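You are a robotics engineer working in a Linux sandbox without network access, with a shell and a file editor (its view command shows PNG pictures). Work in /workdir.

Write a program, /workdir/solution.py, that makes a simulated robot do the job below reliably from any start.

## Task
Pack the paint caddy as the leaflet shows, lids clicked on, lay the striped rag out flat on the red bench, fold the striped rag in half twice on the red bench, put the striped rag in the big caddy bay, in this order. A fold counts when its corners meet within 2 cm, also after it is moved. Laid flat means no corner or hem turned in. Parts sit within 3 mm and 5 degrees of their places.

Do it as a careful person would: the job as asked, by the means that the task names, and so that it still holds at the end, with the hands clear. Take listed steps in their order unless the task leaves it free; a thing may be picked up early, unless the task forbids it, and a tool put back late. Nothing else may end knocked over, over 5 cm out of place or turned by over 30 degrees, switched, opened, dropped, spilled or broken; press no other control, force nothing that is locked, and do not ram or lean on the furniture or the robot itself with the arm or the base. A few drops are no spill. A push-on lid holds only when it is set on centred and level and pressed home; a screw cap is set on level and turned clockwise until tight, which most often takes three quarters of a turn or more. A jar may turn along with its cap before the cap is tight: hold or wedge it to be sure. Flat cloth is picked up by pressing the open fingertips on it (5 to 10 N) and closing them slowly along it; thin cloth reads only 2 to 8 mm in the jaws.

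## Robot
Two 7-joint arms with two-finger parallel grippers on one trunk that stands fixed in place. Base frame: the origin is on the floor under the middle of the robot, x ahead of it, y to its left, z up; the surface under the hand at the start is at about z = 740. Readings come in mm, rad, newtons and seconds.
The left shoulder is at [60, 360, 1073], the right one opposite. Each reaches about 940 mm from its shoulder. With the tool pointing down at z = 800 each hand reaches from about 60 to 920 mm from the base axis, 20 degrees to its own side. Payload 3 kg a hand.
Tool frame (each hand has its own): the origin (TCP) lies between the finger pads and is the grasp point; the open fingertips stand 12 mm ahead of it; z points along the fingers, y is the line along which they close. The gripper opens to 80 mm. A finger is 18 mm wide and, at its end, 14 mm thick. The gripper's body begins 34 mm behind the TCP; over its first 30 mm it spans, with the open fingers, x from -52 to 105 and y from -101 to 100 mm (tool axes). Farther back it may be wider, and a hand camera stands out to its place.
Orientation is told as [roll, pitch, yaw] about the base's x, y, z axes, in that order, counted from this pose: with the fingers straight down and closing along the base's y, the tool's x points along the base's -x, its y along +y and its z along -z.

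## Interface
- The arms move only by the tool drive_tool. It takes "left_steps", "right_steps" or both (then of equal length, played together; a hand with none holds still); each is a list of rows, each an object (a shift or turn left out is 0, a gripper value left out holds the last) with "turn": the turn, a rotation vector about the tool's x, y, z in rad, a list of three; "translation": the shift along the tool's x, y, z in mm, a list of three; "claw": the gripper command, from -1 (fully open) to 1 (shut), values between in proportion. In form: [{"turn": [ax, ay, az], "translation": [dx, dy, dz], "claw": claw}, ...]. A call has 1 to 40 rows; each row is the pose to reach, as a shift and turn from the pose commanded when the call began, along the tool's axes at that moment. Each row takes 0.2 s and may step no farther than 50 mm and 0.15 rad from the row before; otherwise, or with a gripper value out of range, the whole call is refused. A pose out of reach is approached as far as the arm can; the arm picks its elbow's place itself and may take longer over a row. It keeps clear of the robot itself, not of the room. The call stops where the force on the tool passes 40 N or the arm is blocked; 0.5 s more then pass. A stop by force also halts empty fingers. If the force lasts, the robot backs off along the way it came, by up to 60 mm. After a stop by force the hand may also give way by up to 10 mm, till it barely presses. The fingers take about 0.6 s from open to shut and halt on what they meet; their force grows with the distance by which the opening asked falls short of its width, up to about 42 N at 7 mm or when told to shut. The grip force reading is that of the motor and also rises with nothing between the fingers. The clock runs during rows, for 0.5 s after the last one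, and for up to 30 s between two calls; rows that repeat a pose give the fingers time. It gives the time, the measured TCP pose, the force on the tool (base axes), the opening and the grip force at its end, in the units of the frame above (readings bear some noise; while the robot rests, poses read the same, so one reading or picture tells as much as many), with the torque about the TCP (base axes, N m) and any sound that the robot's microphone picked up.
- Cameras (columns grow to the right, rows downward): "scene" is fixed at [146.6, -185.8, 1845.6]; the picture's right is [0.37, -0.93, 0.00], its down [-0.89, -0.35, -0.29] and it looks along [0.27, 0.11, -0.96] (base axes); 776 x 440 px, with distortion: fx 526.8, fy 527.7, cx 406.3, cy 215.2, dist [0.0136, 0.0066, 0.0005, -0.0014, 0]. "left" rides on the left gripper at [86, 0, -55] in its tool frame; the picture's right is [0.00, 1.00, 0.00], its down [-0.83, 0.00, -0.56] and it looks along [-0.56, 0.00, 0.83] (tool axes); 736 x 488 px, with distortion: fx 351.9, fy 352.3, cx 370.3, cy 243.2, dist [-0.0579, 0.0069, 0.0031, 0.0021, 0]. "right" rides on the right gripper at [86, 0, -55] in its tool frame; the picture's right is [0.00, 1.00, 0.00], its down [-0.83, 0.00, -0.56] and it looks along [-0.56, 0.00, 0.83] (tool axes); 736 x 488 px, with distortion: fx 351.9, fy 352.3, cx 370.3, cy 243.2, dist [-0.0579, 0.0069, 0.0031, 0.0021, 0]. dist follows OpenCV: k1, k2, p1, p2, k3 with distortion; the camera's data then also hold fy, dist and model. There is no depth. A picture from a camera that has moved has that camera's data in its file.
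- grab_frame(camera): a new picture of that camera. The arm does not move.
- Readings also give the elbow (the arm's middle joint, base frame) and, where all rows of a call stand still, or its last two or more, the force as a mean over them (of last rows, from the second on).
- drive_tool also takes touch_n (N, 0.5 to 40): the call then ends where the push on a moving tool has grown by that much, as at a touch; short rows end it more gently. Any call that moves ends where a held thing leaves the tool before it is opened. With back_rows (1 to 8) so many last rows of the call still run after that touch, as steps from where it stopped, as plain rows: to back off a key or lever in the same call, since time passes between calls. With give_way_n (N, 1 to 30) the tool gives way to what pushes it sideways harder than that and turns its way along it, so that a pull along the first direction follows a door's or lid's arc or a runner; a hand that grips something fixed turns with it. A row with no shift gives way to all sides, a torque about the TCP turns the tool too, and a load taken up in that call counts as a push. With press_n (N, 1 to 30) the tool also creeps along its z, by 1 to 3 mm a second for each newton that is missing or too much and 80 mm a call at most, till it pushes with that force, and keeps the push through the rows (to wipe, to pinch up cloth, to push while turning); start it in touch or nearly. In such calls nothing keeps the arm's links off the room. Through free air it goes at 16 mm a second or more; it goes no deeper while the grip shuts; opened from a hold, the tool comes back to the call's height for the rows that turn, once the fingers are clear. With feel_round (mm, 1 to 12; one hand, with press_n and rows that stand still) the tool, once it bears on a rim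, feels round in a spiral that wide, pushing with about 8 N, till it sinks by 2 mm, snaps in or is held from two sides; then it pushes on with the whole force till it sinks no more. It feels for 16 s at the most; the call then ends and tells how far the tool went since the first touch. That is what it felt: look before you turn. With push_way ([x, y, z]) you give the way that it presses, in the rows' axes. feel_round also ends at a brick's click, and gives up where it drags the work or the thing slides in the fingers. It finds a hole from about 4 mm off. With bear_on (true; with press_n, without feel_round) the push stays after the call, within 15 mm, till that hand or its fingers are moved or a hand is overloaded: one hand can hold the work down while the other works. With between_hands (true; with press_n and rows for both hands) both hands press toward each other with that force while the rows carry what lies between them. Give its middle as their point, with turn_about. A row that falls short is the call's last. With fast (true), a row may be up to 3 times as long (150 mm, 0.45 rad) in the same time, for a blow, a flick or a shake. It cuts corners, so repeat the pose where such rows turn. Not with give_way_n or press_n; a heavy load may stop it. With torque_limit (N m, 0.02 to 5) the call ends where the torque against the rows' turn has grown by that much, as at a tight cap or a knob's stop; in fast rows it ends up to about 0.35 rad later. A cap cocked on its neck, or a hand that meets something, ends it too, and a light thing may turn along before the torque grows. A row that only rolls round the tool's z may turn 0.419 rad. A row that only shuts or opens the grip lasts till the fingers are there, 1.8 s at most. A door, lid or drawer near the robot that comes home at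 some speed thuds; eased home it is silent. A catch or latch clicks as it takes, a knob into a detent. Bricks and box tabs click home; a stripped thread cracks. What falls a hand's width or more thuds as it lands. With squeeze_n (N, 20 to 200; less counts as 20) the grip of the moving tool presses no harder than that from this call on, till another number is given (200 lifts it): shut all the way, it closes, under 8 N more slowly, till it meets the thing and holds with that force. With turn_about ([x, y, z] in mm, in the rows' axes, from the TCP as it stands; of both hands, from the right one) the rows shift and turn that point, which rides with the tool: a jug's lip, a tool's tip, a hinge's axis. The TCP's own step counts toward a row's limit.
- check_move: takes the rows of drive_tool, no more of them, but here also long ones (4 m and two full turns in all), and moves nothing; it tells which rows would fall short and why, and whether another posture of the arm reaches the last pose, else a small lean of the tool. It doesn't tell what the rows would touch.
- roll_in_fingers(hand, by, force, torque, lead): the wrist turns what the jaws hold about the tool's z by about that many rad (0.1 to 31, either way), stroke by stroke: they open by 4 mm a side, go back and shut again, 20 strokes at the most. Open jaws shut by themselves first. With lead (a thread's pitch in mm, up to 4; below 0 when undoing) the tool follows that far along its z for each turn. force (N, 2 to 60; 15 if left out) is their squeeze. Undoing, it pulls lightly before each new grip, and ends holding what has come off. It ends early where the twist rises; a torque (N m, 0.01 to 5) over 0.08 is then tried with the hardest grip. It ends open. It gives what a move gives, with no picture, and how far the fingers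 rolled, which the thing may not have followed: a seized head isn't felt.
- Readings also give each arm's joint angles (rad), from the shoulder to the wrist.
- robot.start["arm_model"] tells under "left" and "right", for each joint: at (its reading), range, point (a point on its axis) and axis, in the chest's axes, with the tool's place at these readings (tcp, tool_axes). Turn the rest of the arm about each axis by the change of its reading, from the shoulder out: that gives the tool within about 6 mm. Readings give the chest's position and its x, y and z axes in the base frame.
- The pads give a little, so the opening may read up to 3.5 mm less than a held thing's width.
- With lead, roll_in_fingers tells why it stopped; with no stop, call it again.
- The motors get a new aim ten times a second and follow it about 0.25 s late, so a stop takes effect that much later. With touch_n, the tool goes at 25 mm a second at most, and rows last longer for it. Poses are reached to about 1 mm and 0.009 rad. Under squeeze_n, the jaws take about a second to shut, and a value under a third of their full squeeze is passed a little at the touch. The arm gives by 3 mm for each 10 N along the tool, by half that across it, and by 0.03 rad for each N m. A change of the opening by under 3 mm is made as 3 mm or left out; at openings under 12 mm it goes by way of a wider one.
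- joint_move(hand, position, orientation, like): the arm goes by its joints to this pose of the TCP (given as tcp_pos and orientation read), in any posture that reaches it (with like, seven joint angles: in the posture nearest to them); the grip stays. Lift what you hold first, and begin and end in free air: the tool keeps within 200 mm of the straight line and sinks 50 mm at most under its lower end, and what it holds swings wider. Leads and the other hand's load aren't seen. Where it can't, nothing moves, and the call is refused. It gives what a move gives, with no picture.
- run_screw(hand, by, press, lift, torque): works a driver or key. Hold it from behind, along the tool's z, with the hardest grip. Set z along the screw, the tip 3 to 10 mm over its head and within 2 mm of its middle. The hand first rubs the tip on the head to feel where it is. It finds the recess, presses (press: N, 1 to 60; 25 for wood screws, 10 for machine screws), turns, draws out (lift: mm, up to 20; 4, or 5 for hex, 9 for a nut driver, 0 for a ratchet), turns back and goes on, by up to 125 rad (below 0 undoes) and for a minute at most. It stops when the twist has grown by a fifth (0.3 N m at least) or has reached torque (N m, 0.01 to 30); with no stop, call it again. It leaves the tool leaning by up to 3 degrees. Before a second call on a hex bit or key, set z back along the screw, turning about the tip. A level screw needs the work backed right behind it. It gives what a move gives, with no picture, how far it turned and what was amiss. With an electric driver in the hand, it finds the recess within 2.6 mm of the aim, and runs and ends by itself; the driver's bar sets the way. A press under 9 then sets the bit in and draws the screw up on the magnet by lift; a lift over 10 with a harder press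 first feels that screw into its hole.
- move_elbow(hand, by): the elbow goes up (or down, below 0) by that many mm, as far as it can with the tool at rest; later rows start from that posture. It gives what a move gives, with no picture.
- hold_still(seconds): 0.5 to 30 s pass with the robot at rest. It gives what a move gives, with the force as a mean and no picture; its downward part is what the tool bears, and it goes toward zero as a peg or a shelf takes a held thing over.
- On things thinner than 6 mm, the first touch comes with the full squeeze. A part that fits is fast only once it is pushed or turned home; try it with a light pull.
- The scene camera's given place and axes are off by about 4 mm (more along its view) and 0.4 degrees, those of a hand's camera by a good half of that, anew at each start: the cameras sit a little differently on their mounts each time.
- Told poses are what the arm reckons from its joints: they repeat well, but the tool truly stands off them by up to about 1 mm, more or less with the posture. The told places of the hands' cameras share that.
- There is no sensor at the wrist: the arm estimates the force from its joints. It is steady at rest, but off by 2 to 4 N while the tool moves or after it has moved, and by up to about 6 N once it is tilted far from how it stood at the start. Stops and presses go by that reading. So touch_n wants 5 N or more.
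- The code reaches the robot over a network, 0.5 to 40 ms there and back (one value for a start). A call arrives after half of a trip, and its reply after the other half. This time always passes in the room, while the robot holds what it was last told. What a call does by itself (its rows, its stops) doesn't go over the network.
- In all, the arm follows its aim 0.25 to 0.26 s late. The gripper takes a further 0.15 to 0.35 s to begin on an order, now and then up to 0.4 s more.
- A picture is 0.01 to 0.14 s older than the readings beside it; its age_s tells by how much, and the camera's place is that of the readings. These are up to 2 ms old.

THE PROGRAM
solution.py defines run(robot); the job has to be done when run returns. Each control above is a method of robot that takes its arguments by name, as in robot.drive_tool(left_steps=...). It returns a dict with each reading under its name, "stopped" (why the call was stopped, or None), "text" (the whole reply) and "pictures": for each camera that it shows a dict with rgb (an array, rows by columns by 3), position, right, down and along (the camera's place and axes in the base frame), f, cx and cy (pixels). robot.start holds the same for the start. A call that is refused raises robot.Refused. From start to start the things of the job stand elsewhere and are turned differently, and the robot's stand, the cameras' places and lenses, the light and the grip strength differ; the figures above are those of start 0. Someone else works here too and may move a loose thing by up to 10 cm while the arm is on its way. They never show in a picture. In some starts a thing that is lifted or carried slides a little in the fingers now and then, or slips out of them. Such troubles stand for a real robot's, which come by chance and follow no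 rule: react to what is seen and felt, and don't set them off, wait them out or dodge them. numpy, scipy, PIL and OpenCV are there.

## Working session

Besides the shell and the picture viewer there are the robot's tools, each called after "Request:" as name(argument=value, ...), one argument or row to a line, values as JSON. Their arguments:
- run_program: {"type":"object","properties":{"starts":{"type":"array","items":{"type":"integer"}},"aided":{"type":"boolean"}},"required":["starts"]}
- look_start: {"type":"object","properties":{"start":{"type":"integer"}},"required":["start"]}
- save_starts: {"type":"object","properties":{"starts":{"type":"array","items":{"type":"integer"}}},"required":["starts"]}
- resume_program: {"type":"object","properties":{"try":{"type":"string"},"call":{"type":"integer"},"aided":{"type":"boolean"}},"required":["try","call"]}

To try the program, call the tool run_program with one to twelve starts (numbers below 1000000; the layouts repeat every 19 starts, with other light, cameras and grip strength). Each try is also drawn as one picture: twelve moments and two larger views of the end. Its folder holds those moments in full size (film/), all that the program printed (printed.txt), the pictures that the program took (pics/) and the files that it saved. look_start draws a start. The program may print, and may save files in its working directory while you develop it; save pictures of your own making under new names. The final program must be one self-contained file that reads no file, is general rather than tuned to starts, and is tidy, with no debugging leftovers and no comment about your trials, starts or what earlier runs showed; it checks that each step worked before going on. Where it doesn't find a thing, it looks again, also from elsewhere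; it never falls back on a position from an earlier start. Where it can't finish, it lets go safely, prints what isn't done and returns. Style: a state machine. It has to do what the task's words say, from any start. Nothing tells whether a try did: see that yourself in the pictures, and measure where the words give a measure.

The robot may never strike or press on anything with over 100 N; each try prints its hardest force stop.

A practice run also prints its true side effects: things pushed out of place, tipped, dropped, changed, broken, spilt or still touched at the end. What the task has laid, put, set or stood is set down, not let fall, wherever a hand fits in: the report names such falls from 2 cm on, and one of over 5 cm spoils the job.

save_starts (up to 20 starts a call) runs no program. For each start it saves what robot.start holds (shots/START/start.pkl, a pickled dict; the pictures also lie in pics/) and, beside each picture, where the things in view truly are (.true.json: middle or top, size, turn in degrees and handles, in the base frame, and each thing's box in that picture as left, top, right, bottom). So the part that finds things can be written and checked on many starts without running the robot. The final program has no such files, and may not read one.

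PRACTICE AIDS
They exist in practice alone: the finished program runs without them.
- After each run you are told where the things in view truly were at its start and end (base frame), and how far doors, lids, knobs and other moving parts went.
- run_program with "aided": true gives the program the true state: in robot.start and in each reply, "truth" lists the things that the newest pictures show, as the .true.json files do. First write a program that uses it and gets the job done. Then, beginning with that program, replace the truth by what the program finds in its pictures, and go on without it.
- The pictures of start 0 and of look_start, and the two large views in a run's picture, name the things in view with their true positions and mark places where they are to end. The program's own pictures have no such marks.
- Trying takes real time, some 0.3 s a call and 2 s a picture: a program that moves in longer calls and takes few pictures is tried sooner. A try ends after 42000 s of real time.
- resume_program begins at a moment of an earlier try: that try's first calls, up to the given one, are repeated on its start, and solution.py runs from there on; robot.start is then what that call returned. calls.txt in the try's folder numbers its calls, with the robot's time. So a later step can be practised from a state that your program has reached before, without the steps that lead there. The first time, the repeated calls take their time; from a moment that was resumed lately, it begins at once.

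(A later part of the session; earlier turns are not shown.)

```bash
cd /workdir; wc -l parts/*
```

```text
   235 parts/10_motion.py
   531 parts/20_sight.py
   284 parts/30_cell.py
   602 parts/40_pack.py
   178 parts/45_cloth.py
   726 parts/50_rag.py
    54 parts/90_main.py
  2610 total
```

```bash
cd /workdir; cat parts/50_rag.py
```

```text
# ---------------------------------------------------------------- handling the rag
# Work with both hands is planned in a frame that has the left hand on its +y side. A lane is such a frame on
# free bench; a path lists (distance still to go along its x, height of the hands, roll of the hands).

PINCH_Z, CLEAR_Z = BENCH_Z + 19, BENCH_Z + 290
PINCH_FORCE, HEM_OPENING = 8.0, 40.0
TRAIL_PATH = [(550, 1255, 0), (490, 1230, 0), (90, 830, 0), (0, 800, 0)]
SPAN_PATH = [(300, 1020, 0), (280, 990, 0), (80, 800, 0), (0, 765, 0)]
# The cloth keeps a sharp bend, so the hands let a hem go while they still hold it up, rolled in line with it.
HEM_Z, HEM_ROLL = BENCH_Z + 56, 0.6
HEM_EXIT = (-20, HEM_Z + 8, HEM_ROLL)
# Into the bay: (y of the crease in the caddy's frame, height, roll of the hand).
STOW_PATH = [(280, 762, 0.0), (230, 790, -0.25), (175, 815, -0.45), (105, 815, -0.45), (47, 790, -0.25), (-1, 774, -0.3)]
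SPREAD_PATH = [(330, BENCH_Z + 305, 0), (285, BENCH_Z + 275, 0), (90, HEM_Z + 20, 0.3), (10, HEM_Z, HEM_ROLL)]
# By the number of folds made: the least and the most that the outline's sides may measure along x and y,
# and how far it may stay from the corners of its straightened sides.
NEAT_SIZES = np.array([[(420, 283), (446, 306)], [(288, 210), (308, 222.5)], [(138, 205), (166, 232)]])
NEAT_GAPS = (11.0, 9.0, 17.0)
NEAT_MISFIT, MOST_LIFTS = 17.8, 80
# For either fold: the fingers' distance from the sides, the hands' tilts to try, the aim's offset,
# and by how much the crease is lifted on the way, which leaves it round.
FOLD_INSETS, FOLD_TILTS = (32.0, 25.0), ((0.02, 0.04), (0.045, 0.06, 0.08))
FOLD_OFFSETS, FOLD_LIFTS = ((6.0, -3.0), (7.5, 2.0)), ((5.0, 5.0), (18.0, 0.0))
FOLD_OPENING, FOLD_HOLD = 46.0, 36.0
# Grips to try on the last crease: the inner finger's distance from it, the opening, the tilt and the least width
# held; each with its share of the way from the crease's middle to its closed end.
EDGE_GRIP, DEEP_GRIP = (18.0, 32.0, 0.11, 3.0), (42.0, 52.0, 0.06, 0.7)
CREASE_GRIPS = [(EDGE_GRIP, share) for share in (0.0, 0.82, 0.88, 0.79)] + [(DEEP_GRIP, 0.0)] * 2


def first_of(choices):
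    return next(filter(None, choices), {})


def pair(gap, lean=0.0):
    """Both hands back to back on a frame's y axis, closing along its x."""
    return {hand: (np.array([0, SIDE[hand] * gap / 2, 0]), attitude(-SIDE[hand] * math.pi / 2, -lean)) for hand in HANDS}


def alone(hand, roll=0.0):
    """One hand at a frame's origin, closing along its y."""
    return {hand: (np.zeros(3), attitude(0.0, 0.0, roll))}


def shifted(poses, frame, shift):
    """Poses of hands, given in a frame and shifted in it, in the base frame."""
    return {hand: (placed(frame, place + shift), turned(UP * frame[2]) @ axes) for hand, (place, axes) in poses.items()}


def leeway(place):
    """How far a hand may lean to gain reach; the higher it is, the farther."""
    return np.interp(place[2] - BENCH_Z, (28, 38, 55, 190, 310, 400), (0.0, 0.2, 0.3, 0.45, 0.55, 0.95))


def eased(hand, place, axes):
    """Above the bench, a hand leans away from its shoulder, or toward it, if it needs to for its reach."""
    hinge = unit(np.cross(place - SHOULDER[hand], UP))
    for _ in range(round(leeway(place) / 0.025)):
        span = stretch(hand, place, axes)
        lean = np.sign(span - np.clip(span, WRIST_NEAR + 10, WRIST_FAR - 10))
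        axes = turned(0.025 * (-1 if wrist_bend(hand, place, axes) < LEAST_BEND - 0.03 else lean) * hinge) @ axes
    return place, axes


def tilted(poses, inward, angle):
    """Poses at an edge of the cloth, rolled so that the outer finger, which has none under it, nears the bench."""
    return {hand: (place, turned(angle * np.cross(at(inward, 0), UP)) @ axes) for hand, (place, axes) in poses.items()}


def widened(grips, gain):
    return {hand: (place + (0, SIDE[hand] * gain / 2, 0), axes) for hand, (place, axes) in grips.items()}


def along(grips, lane, way, path):
    """The stations of hands that follow a path on a lane, this way along its x."""
    return [shifted({hand: (place, turned([0, way * roll, 0]) @ axes) for hand, (place, axes) in grips.items()},
                    lane, (-way * togo, 0, z)) for togo, z, roll in path]


def fold_path(half, lifts, roll=0.0):
    """Over a crease and down at a slant, so that the flap hangs straight; only the last bit draws it taut."""
    slant = [(togo, BENCH_Z + togo - 10 + lift, share * roll)
             for togo, lift, share in zip((half, 0.62 * half, 56), (*lifts, 0), (0, 0, 0.6))]
    return [(1.5 * half, BENCH_Z + 0.8 * half, 0), *slant, (21, BENCH_Z + 38, roll)]


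def last_roll(grips, lane):
    """How far the wrists can roll as the hands end a fold on this lane."""
    for roll in (0.5, 0.4, 0.3, 0.2):
        poses = along(grips, lane, -1, [(-9, BENCH_Z + 46, roll)])[0]
        if all(wrist_bend(hand, *pose) > LEAST_BEND for hand, pose in poses.items()):
            break
    return roll


class Folder:
    """The states that lay the rag out flat, fold it twice and put it in the big bay."""

    def __init__(self, site):
        self.site, self.arms = site, site.arms
        self.spot = self.outline = self.corners = self.yaw = None
        self.tips, self.strokes = [], []
        self.held_at, self.smoothed, self.facing = np.zeros(2), 0, -1
        self.hangs = self.short_hangs = self.misses = self.spreads = self.slides = self.lifts = 0
        self.folds = self.done = 0

    # -- looking

    def blanked(self, hand, view):
        """A hand's picture without the caddy, the leaflet and the other arm."""
        self.site.hide_caddy(view)
        self.site.hide_leaflet(view)
        place, axes = self.arms.pose(OTHER[hand])
        hull = place + HAND_HULL @ axes.T
        view.hide(hull)
        view.hide(np.vstack([hull[-4:], hull[-4:] - hull[-4:].mean(axis=0) + self.arms.reading[OTHER[hand] + "_elbow"]]))
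        return view

    def see(self, hand, spot, distance):
        """The rag's outline near a spot; where part of it is out of sight, the hand looks again from elsewhere."""
        views = []
        for yaw in (0.0, 0.6, -0.6):
            target = at(spot + 0.2 * distance * heading(yaw), BENCH_Z)
            views.append(self.blanked(hand, self.site.look_at(hand, target, distance, attitude(yaw, 0.5))))
            self.outline = rag_on_bench(self.site, views)
            spot = self.spot = self.outline.middle
            if self.site.busy or not self.outline.cut.any():
                break
        return self.outline

    # -- planning and moving

    def can_pinch(self, poses):
        points = self.site.obstacles()
        return all(in_reach(hand, place, axes, 4) and clearance(place, axes, 46, points) > 2
                   for hand, (place, axes) in poses.items())

    def pinch_pose(self, hand, spot, yaw, leans=(0.0, 0.15, -0.15, 0.3, -0.3, -0.45)):
        """A hand and its pose for a pinch at a spot, with the first of these leans that will do; else nothing."""
        choices = ({hand: (at(spot, PINCH_Z), attitude(yaw, -lean))} for lean in leans)
        return first_of(filter(self.can_pinch, choices))

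    def fold_poses(self, frame, length):
        """Poses for both hands near the ends of an edge that lies on a frame's y axis and faces its x, or None."""
        poses = {}
        for hand in HANDS:
            spot = placed(frame, (FOLD_OPENING / 2 - FOLD_HOLD, SIDE[hand] * (length / 2 - FOLD_INSETS[self.folds])))
            leans = (0.27, 0.35, 0.15, 0.05) if hand == "right" else (0.2, 0.3) if self.folds else (0.2, 0.1, 0.0)
            poses.update(self.pinch_pose(hand, spot, frame[2] - SIDE[hand] * math.pi / 2, leans))
        return poses if len(poses) == 2 else None

    def lane(self, footprint, stations, later, yaws, spots=None):
        """The cost of the best frame, if any, where a footprint lies free and the hands reach; and that frame.

        Room for the stations of later work, the first of the yaws and a place in line with the bay are preferred.
        """
        site = self.site
        spots = Grid(site.bench, 640, 10.0).xy.reshape(-1, 2) if spots is None else spots
        spots = np.pad(spots[site.room(spots) > 0], ((0, 0), (0, 1)))
        best, least = None, np.inf
        for yaw in yaws:
            turn = np.array([0, 0, yaw])
            covered = spots[:, None, :2] + placed(turn, footprint)
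            margins = [site.room(covered).min(axis=1) - 2]
            musts = margins[:]
            for hand, (place, axes) in [pose for poses in stations + later for pose in shifted(poses, turn, 0).items()]:
                span = stretch(hand, spots + place, axes)
                room = site.above_furniture(spots[:, None] + place + HAND_HULL @ axes.T).min(axis=1)
                reach = np.minimum(WRIST_FAR - 4 - span, span - WRIST_NEAR - 15) + 145 * leeway(place)
                bend = 30 + 150 * (wrist_bend(hand, spots + place, axes) - LEAST_BEND)
                musts.append(np.minimum(reach, room - 2))
                margins.append(np.minimum(musts[-1], bend))
            cost = np.exp(-np.maximum(margins + 2 * margins[:1], -200) / 20).sum(axis=0) + 0.6 * abs(yaw - yaws[0])
            cost += abs(within(site.caddy, covered.mean(axis=1))[:, 0]) / 500 + 3 * np.less(margins, 0).sum(axis=0)
            cost[np.min(musts[:1 + sum(map(len, stations))], axis=0) < 0] = np.inf
            if cost.min(initial=np.inf) < least:
                best, least = np.array([*spots[cost.argmin(), :2], yaw]), cost.min()
        return least, best

    def follow(self, stations, **options):
        return self.arms.travel({hand: [eased(hand, *poses[hand]) for poses in stations]
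                                 for hand in stations[0]}, **options)

    def closing_in(self, frame, gap, lean):
        """Stations high over a frame that take the hands from side by side to close together on its y axis."""
        return [shifted(pair(gap + share * (320 - gap), lean), subframe(frame, 0, 0, -share * frame[2]), (0, 0, CLEAR_Z))
                for share in (1.0, 0.75, 0.5, 0.25, 0.0)]

    def approach(self, poses, opening):
        routes = {hand: self.site.way(hand, place + 90 * UP, axes) for hand, (place, axes) in poses.items()}
        self.arms.travel(routes, opening=opening)

    def close_in(self, frame, gap, lean, opening):
        stations = self.closing_in(frame, gap, lean)
        self.arms.travel({hand: self.site.way(hand, *pose) for hand, pose in stations[0].items()}, opening=opening)
        self.follow(stations[1:])

    def press_on(self, poses, opening, force):
        self.follow([shifted(poses, np.zeros(3), 22 * UP)], opening=opening)
        self.follow([poses], touch_n=10)
        self.arms.jaws(list(poses), [opening] * 3, press_n=force)

    def pinch(self, poses, opening, anchor=(0, 0), check=True):
        """Press the open fingertips on the cloth and close them; a finger on the anchor's side stays where it is."""
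        arms = self.arms
        self.press_on(poses, opening, PINCH_FORCE)
        gaps = [opening] * 3 + [*np.linspace(opening, 13, int(opening / 6)), 0, 0, 0, 0]
        lagging = [opening, *gaps[:-4], 6, 6, 6]
        self.site.busy += list(poses)
        arms.play({hand: [(arms.aim[hand][0] + at(anchor, 0) * (opening - lag) / 2, axes, gap)
                          for gap, lag in zip(gaps if any(anchor) else gaps[:-2], lagging)]
                   for hand, (_, axes) in poses.items()}, press_n=PINCH_FORCE)
        if check:
            self.check_hold()

    def holds(self, hand):
        return 0.7 < self.arms.width(hand) < 25

    def check_hold(self):
        for hand in self.site.busy:
            if not self.holds(hand):
                raise Setback(f"the rag is not in the {hand} hand")

    def grips(self, frame):
        """The poses of the hands that hold the rag, in a frame and without their height."""
        return {hand: (at(within(frame, place), 0), turned(-UP * frame[2]) @ axes)
                for hand, (place, axes) in self.arms.aim.items() if hand in self.site.busy}

    def drape(self, frame, ways, path, size, yaws, rise, later=lambda way: [], span=None):
        """Lift the rag off a frame, turn with it to a free lane, and lay it down along that; gives the lane.

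        The lane also suits the stations of later work. With a span, the hands draw the held edge taut first.
        """
        arms, hands = self.arms, self.site.busy
        grips, self.lifts = self.grips(frame), self.lifts + 1
        slack = span - norm(grips["left"][0] - grips["right"][0]) if span else 0.0
        plans = []
        for rank, way in enumerate(ways):
            footprint = border(size[0] / 2, size[1] / 2, 9) + (way * (20 - size[0] / 2), 0)
            stations = along(widened(grips, slack), np.zeros(3), way, path + ([HEM_EXIT] if span else []))
            cost, lane = self.lane(footprint, stations, later(way), yaws)
            plans.append((cost + 12 * rank, way, lane, footprint))
        _, way, lane, footprint = min(plans, key=lambda plan: plan[0])
        if lane is None:
            raise Setback("there is no room for the rag on the bench")
        self.spot, self.held_at = placed(lane, footprint.mean(axis=0)), lane[:2]
        start = along(grips, lane, way, path)[0]
        before, after = (angles(hands[0], *poses[hands[0]])[0][0] for poses in (arms.aim, start))
        change = subframe(lane, -way * path[0][0], 0) - frame
        change[2] = after - before + wrap(change[2] - after + before)
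        self.follow([shifted(grips, frame + share * change, (0, 0, rise + share * (path[0][1] - rise)))
                     for share in np.arange(6) / 6] + [start], speed=180)
        self.check_hold()
        if span:
            grips = widened(grips, self.pull_taut(slack))
        self.follow(along(grips, lane, way, path[1:]), speed=140)
        self.check_hold()
        return lane

    def pull_taut(self, slack):
        """Draw the hands apart till the edge between them is straight; tells by how much."""
        arms = self.arms
        before = arms.aim["left"][0] - arms.aim["right"][0]

        def spread(by, **options):
            return self.follow([{hand: (place + SIDE[hand] * unit(before) * by / 2, axes)
                                 for hand, (place, axes) in arms.aim.items()}], **options)

        spread(-8)
        if not spread(max(slack, 0) + 42, speed=10, touch_n=5):
            raise Setback("the rag's edge does not come taut")
        spread(-6)
        return max(norm(arms.aim["left"][0] - arms.aim["right"][0]) - norm(before), 0.0)

    def let_go(self, opening=40, exits=((0, 0, 90),), keep=()):
        arms, hands = self.arms, [hand for hand in self.site.busy if hand not in keep]
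        self.site.busy = list(keep)
        arms.jaws(hands, [opening])
        self.follow([{hand: (arms.aim[hand][0] + step, arms.aim[hand][1]) for hand in hands} for step in exits], speed=90)

    def set_aside(self):
        """Put the rag down on free bench from the one hand that holds it."""
        place = self.arms.aim[self.site.busy[0]][0]
< truncated lines 286-469 >
...r the hem in this direction, so that it sinks."""
        poses = {hand: self.arms.aim[hand] for hand in self.site.busy}
        self.site.busy = []
        self.arms.jaws(list(poses), [HEM_OPENING])
        self.follow([shifted(tilted(poses, -way, roll), np.zeros(3), at(onward * way, rise))
                     for onward, rise, roll in ((30, 8, 0.0), (36, 60, -0.3))], speed=70)

    def iron(self, poses, outward):
        """Press the fingertips on the cloth and spread them: the inner one stays and holds it, the outer one smooths it."""
        arms, way = self.arms, at(outward, 0)
        for hand, (place, axes) in poses.items():
            poses.update(tilted({hand: (place, axes)}, outward, 0.012 - axes[2, 1] * np.sign(axes[:, 1] @ way)))
        self.press_on(poses, 12, 6)
        gaps = [12, 12, *np.linspace(12, JAW, 10), JAW, JAW]
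        arms.play({hand: [(arms.aim[hand][0] + way * (lag - 12) / 2, axes, gap) for gap, lag in zip(gaps, [12, *gaps])]
                   for hand, (_, axes) in poses.items()}, press_n=6)

    def stroke(self, spot, outward):
        """Stroke outward to a spot with the shut fingertips just above the cloth, and press it down there."""
        arms = self.arms
        choices = (self.pinch_pose(hand, spot - 12 * outward, yaw) for hand in HANDS for yaw in (0.0, -0.8, 0.8))
        for hand, (place, axes) in first_of(choices).items():
            place = place + UP * (BENCH_Z + 7.5 - lowest_of_hand(place, axes, 0))
            start = place - at(75 * outward, 0)
            self.site.go(hand, start + 45 * UP, axes, opening=0)
            arms.travel({hand: [(start, axes), (place, axes)]}, speed=90)
            arms.move(hand, place - 7 * UP, touch_n=6)
            arms.move(hand, place + 45 * UP)

    def smooth_rag(self):
        """Stroke over each corner or hem that stands up or is turned over; iron what that has not opened."""
        arms, self.smoothed = self.arms, self.smoothed + 1
        for spot, outward in self.strokes:
            yaws = sorted(wrap(bearing(outward) + np.array([-1, 1]) * math.pi / 2), key=abs) * (self.smoothed > 1)
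            poses = first_of(self.pinch_pose(hand, spot - 50 * outward, yaw) for yaw in yaws for hand in HANDS)
            for hand, (place, axes) in poses.items():
                place = place - at(32 * outward, 0)
                self.site.go(hand, place + 50 * UP, axes, opening=12)
                self.iron({hand: (place, axes)}, outward)
                arms.move(hand, arms.aim[hand][0] + 55 * UP)
            if not poses:
                self.stroke(spot, outward)
        return State.READ_RAG

    # -- folding it and putting it away

    def find_again(self, frame, guess, reach):
        """Where the hands' cameras now show the end of the rag that lay on a frame's y axis."""
        views, pattern = [self.site.look(hand) for hand in HANDS], self.outline.pattern(frame, 60)
        for reach, step, cell in ((reach, 2.0, 3.0), (5, 0.4, 1.0)):
            guess, score = match_pattern(views, pattern, BENCH_Z + 3, guess, reach,
                                         guess[2] + np.radians(step * np.arange(-4, 5)), cell)
        if score < 0.35:
            raise Setback("the rag is not where it had been seen")
        return guess

    def halving_lane(self, target, grips):
        """How far the rag is best drawn along in the first fold, for the sake of both folds; gives its trailing end."""
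        middle = np.array([RAG_LONG / 4, 0, math.pi / 2])
        stations = (along(grips, np.zeros(3), -1, [(5, BENCH_Z + 40, 0.5)])
                    + along(pair(165, 0.27), middle, -1, [(130, PINCH_Z, 0), (-150, HEM_Z, 0.4)]))
        _, lane = self.lane(placed(middle, border(RAG_SHORT / 2, RAG_LONG / 4, 9)), [], stations, target[2:],
                            placed(target, patch(0, 380, 0, 0, 39, 1)))
        return target if lane is None else lane

    def left_behind(self, source):
        """Whether a layer still lies where the loose corners of the lifted edge were."""
        spots = placed(at(self.corners[2], source[2]), [[at(xy, BENCH_Z + 2) for xy in patch(-18, -8, -70, -15, 4, 10)]])
        return (tint(self.site.look("left").colours_at(spots), 1) < 0.55 * tint(BENCH_COLOUR, 1)).mean() > 0.3

    def take_layers(self, poses, source):
        """Pinch an edge and raise it a little; where a layer slips or bunches, try again with more tilt."""
        inward = -heading(source[2])
        for tilt in FOLD_TILTS[self.folds]:
            self.pinch(tilted(poses, inward, tilt), FOLD_OPENING, inward, check=False)
            grips, low = self.grips(subframe(source, 3 - FOLD_HOLD, 0)), dict(self.arms.aim)
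            self.follow([shifted(low, np.zeros(3), at(20 * inward, 40))], speed=90)
            bunched = self.arms.width("left") > 8 and tilt < FOLD_TILTS[self.folds][-1]
            if all(map(self.holds, HANDS)) and not (self.folds and (bunched or self.left_behind(source))):
                return grips
            self.follow([shifted(low, np.zeros(3), 5 * UP)], speed=90)
            self.site.busy = []
        raise Setback("the rag's edge is not in both hands")

    def fold_over(self):
        """Take an end of the rag by its corners and lay it on the opposite end."""
        corners, folds = self.corners, self.folds
        source, target = between(corners[1], corners[2]), between(corners[0], corners[3])
        poses = self.fold_poses(source, norm(corners[2] - corners[1]))
        if poses is None:
            return self.begin_anew(self.outline.hems(self.held_at))
        gap, half = norm(poses["left"][0] - poses["right"][0]), norm((source - target)[:2]) / 2
        self.close_in(source, gap, 0.25, FOLD_OPENING)
        grips, path = self.take_layers(poses, source), fold_path(half, FOLD_LIFTS[folds])
        lane = target if folds else self.halving_lane(target, grips)
        self.follow(along(grips, target, -1, path[:1]) + along(grips, lane, -1, path[:3]), speed=120)
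        self.check_hold()
        lane = self.find_again(target, lane, 45)
        aside = folds * (norm(corners[3] - corners[0]) - norm(corners[2] - corners[1])) / 2
        goal = subframe(lane, FOLD_OFFSETS[folds][0], FOLD_OFFSETS[folds][1] + aside)
        self.follow(along(grips, goal, -1, fold_path(half, FOLD_LIFTS[folds], last_roll(grips, goal))[3:]), speed=90)
        self.check_hold()
        self.let_hem_go(-heading(lane[2]))
        self.folds, self.lifts, self.yaw = folds + 1, self.lifts + 1, lane[2] if folds else handy(lane[2] + math.pi / 2)
        room = self.site.beside_caddy(placed(lane, patch(half, half, -RAG_SHORT / 2, RAG_SHORT / 2, 1, 5))).min()
        onward = 0.0 if folds else max(102 - room, 0.0)
        self.stroke_hem(lane, grips, FOLD_INSETS[folds], onward)
        self.spot, self.smoothed, self.slides = placed(lane, (half / 2 - onward, 0)), 0, 0
        self.follow(self.closing_in(subframe(lane, 130, 0), gap, 0.25)[::-1])
        self.site.retreat()
        return State.READ_RAG

    def stroke_hem(self, lane, grips, inset, onward):
        """Stroke outward over both corners of a hem that has just been laid down, press them, and draw them on."""
        arms, height, outer = self.arms, PINCH_Z + 4.5 * self.folds, widened(grips, 2 * (inset - 16))
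        first = [(70, height + 55, 0), (70, height, 0), (4, height, 0), (4, height + 35, 0)] * (self.folds - 1)
        self.follow(along(widened(outer, -40), lane, -1, first)
                    + along(widened(outer, -30), lane, -1, [(70, height + 50, 0), (70, height, 0)])
                    + along(outer, lane, -1, [(12, height, 0), (12, height - 3 * self.folds, 0)]), speed=80, opening=0)
        arms.jaws(HANDS, [0] * 3, press_n=5)
        if onward:
            self.follow([shifted(arms.aim, np.zeros(3), at(-onward * heading(lane[2]), 0))], speed=60, press_n=5)
        self.follow([shifted(arms.aim, np.zeros(3), 75 * UP)], speed=120)

    def dab(self, hand, place):
        """Press the shut fingertips on the cloth below a place, and rise again."""
        arms = self.arms
        arms.move(hand, place + 45 * UP, opening=0)
        arms.move(hand, place, speed=60)
        arms.jaws([hand], [0] * 3, press_n=5)
        arms.move(hand, place + 60 * UP, speed=90)

    def uncurl_rag(self):
        """The top corner stays curled from the fold; a slight ridge, raised beside it and pressed flat, turns it down."""
        arms, self.smoothed = self.arms, 1
        hem = between(self.corners[0], self.corners[3])
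        corner, inward = subframe(at(self.corners[3], hem[2]), 0, -16), at(heading(hem[2]), 0)
        poses = self.pinch_pose("left", placed(corner, (34, 0)), hem[2] - math.pi / 2, (0.1, 0.0, 0.2, -0.1, 0.3))
        if poses:
            self.approach(poses, 36)
            self.press_on(shifted(poses, np.zeros(3), 3 * UP), 36, 6)
            place, axes = arms.aim["left"]
            gaps = [36] * 3 + [*np.linspace(36, 22, 4), 22, 22, 22]
            arms.play({"left": [(place + inward * (36 - lag) / 2, poses["left"][1], gap)
                                for gap, lag in zip(gaps, [36, *gaps])]}, press_n=6)
            arms.move("left", arms.aim["left"][0] + 50 * UP, speed=60)
            self.dab("left", poses["left"][0] + 2 * UP)
        return State.READ_RAG

    def slide(self, hand, ground, start, goal):
        """Press the spread fingertips on the folded rag and slide it from one frame to another."""
        arms = self.arms
        place, axes = shifted(alone(hand), start, UP * (ground + 18))[hand]
        self.site.go(hand, place + 45 * UP, axes, opening=JAW)
        self.slides += 1
        arms.move(hand, place, touch_n=10)
        arms.jaws([hand], [JAW] * 3, press_n=7)
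        low = arms.aim[hand][0][2]
        self.follow([shifted(alone(hand), start + share * (goal - start), UP * low) for share in (0.5, 1.0)],
                    speed=60, spin=0.5, press_n=7)
        arms.move(hand, arms.aim[hand][0] + 70 * UP, speed=90)

    def turn_rag(self):
        """Slide the folded rag round till its crease faces the big bay."""
        goal = subframe(self.site.caddy, 0, STOW_PATH[0][0] + 99, -math.pi / 2)
        self.slide("left", BENCH_Z, subframe(between(*self.corners[1:3]), -RAG_SHORT / 4 - 3, 0), goal)
        self.spot, self.yaw = goal[:2], goal[2]
        return State.READ_RAG

    def take_crease(self, frame, length):
        """Pinch the crease on a frame's x axis and raise it; tells where, and how far it reaches beyond the fingers.

        In the middle, a flat crease may slip under the outer finger; near its closed end it is rounder.
        """
        arms, inward = self.arms, heading(frame[2] + math.pi / 2)
        for (hold, opening, tilt, least), share in CREASE_GRIPS:
            poses = shifted(alone("right"), frame, (-share * length / 2, hold - opening / 2, PINCH_Z + 3))
            self.approach(poses, opening)
            self.pinch(tilted(poses, inward, tilt), opening, inward, check=False)
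            low = arms.aim["right"][0]
            with contextlib.suppress(Setback):
                arms.move("right", at(low, STOW_PATH[0][1] + 4), speed=60)
                if arms.width("right") > least:
                    return -share * length / 2, hold / 2
                arms.move("right", low + 3 * UP, speed=60)
            self.let_go(20, [30 * UP])
        raise Setback("the rag's crease is not in the hand")

    def stow_rag(self):
        """Draw the folded rag by its crease over the caddy's side, so that its layers never hang free."""
        site, arms = self.site, self.arms
        frame = subframe(between(self.corners[1], self.corners[2]), 0, 0, math.pi / 2)
        if abs(wrap(frame[2] - site.caddy[2])) > 0.15 or abs(within(site.caddy, frame[:2])[0]) > 25:
            return State.TURN_RAG if self.slides < 4 else self.begin_anew([])
        site.find_caddy_from_above()
        aside, beyond = self.take_crease(frame, norm(self.corners[2] - self.corners[1]))
        start = within(site.caddy, arms.aim["right"][0])[1] - beyond
        self.follow([shifted(alone("right", roll), site.caddy, (aside * np.interp(y, (47, 230), (0.75, 1)), y + beyond, z))
                     for y, z, roll in STOW_PATH if y < start - 20], speed=70)
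        self.check_hold()
        onward, laid = at(heading(site.caddy[2] - math.pi / 2), 0), arms.aim["right"][0]
        arms.move("right", laid + 4 * onward - 9 * UP, touch_n=8)
        self.slides = 0
        self.let_go(20, [3 * onward + 15 * UP, 10 * onward + 50 * UP])
        self.dab("right", at(laid - beyond * onward, CADDY_FLOOR + 21))
        return State.CHECK_BAY

    def centre_rag(self):
        """Slide the folded rag off the bay's walls."""
        caddy, corners = self.site.caddy, self.corners
        start = between(corners[1:3].mean(axis=0), corners[[0, 3]].mean(axis=0))
        self.slide("right", CADDY_FLOOR, subframe(start, 0, 8), subframe(caddy, BAY_MIDDLE[0], BAY_MIDDLE[1] + 8))
        return State.CHECK_BAY

    def check_bay(self):
        """The rag has to lie within the bay, folded as it was; else it is taken out to be done again."""
        site = self.site
        middle, self.yaw = self.part_in_bay(), site.caddy[2] - math.pi / 2
        if middle is None:
            raise Setback("the rag is not in the big bay")
        if self.folds == 2:
            neat = self.is_neat(loft=0)
            room = (BAY_HALF - abs(within(site.caddy, self.outline.points) - BAY_MIDDLE)).min()
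            if -85 < room < 4 and self.slides < 2:
                return State.CENTRE_RAG
            if neat and room > -6:
                self.done = 4
                return State.DONE
            if self.lifts > MOST_LIFTS:
                self.done = 2
                return State.GIVE_UP
        self.done = self.folds = 0
        spot = BAY_MIDDLE + np.clip(within(site.caddy, middle) - BAY_MIDDLE, (-90, 0), (90, 40))
        poses = shifted(alone("right"), site.caddy, at(spot, CADDY_FLOOR + 22))
        self.approach(poses, 60)
        self.pinch(poses, 60)
        self.arms.move("right", self.arms.aim["right"][0] + 300 * UP, speed=120)
        self.set_aside()
        return State.READ_RAG

    def recover(self):
        """After a setback: put the rag down if it is still held, rise clear and look for it anew."""
        site, arms = self.site, self.arms
        keep = [hand for hand in site.busy if self.holds(hand) and arms.place(hand)[2] > BENCH_Z + 70][:1]
        free, site.busy = [hand for hand in site.busy if hand not in keep], keep
        if free:
            arms.jaws(free, [HEM_OPENING])
        site.retreat()
        for hand in keep:
            try:
                site.go(OTHER[hand], *PARKING[OTHER[hand]])
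                self.set_aside()
            except Setback:
                arms.move(hand, at(arms.aim[hand][0], BENCH_Z + 45), touch_n=6)
                self.let_go()
            site.retreat()
        self.spot = None
        return State.READ_RAG
```

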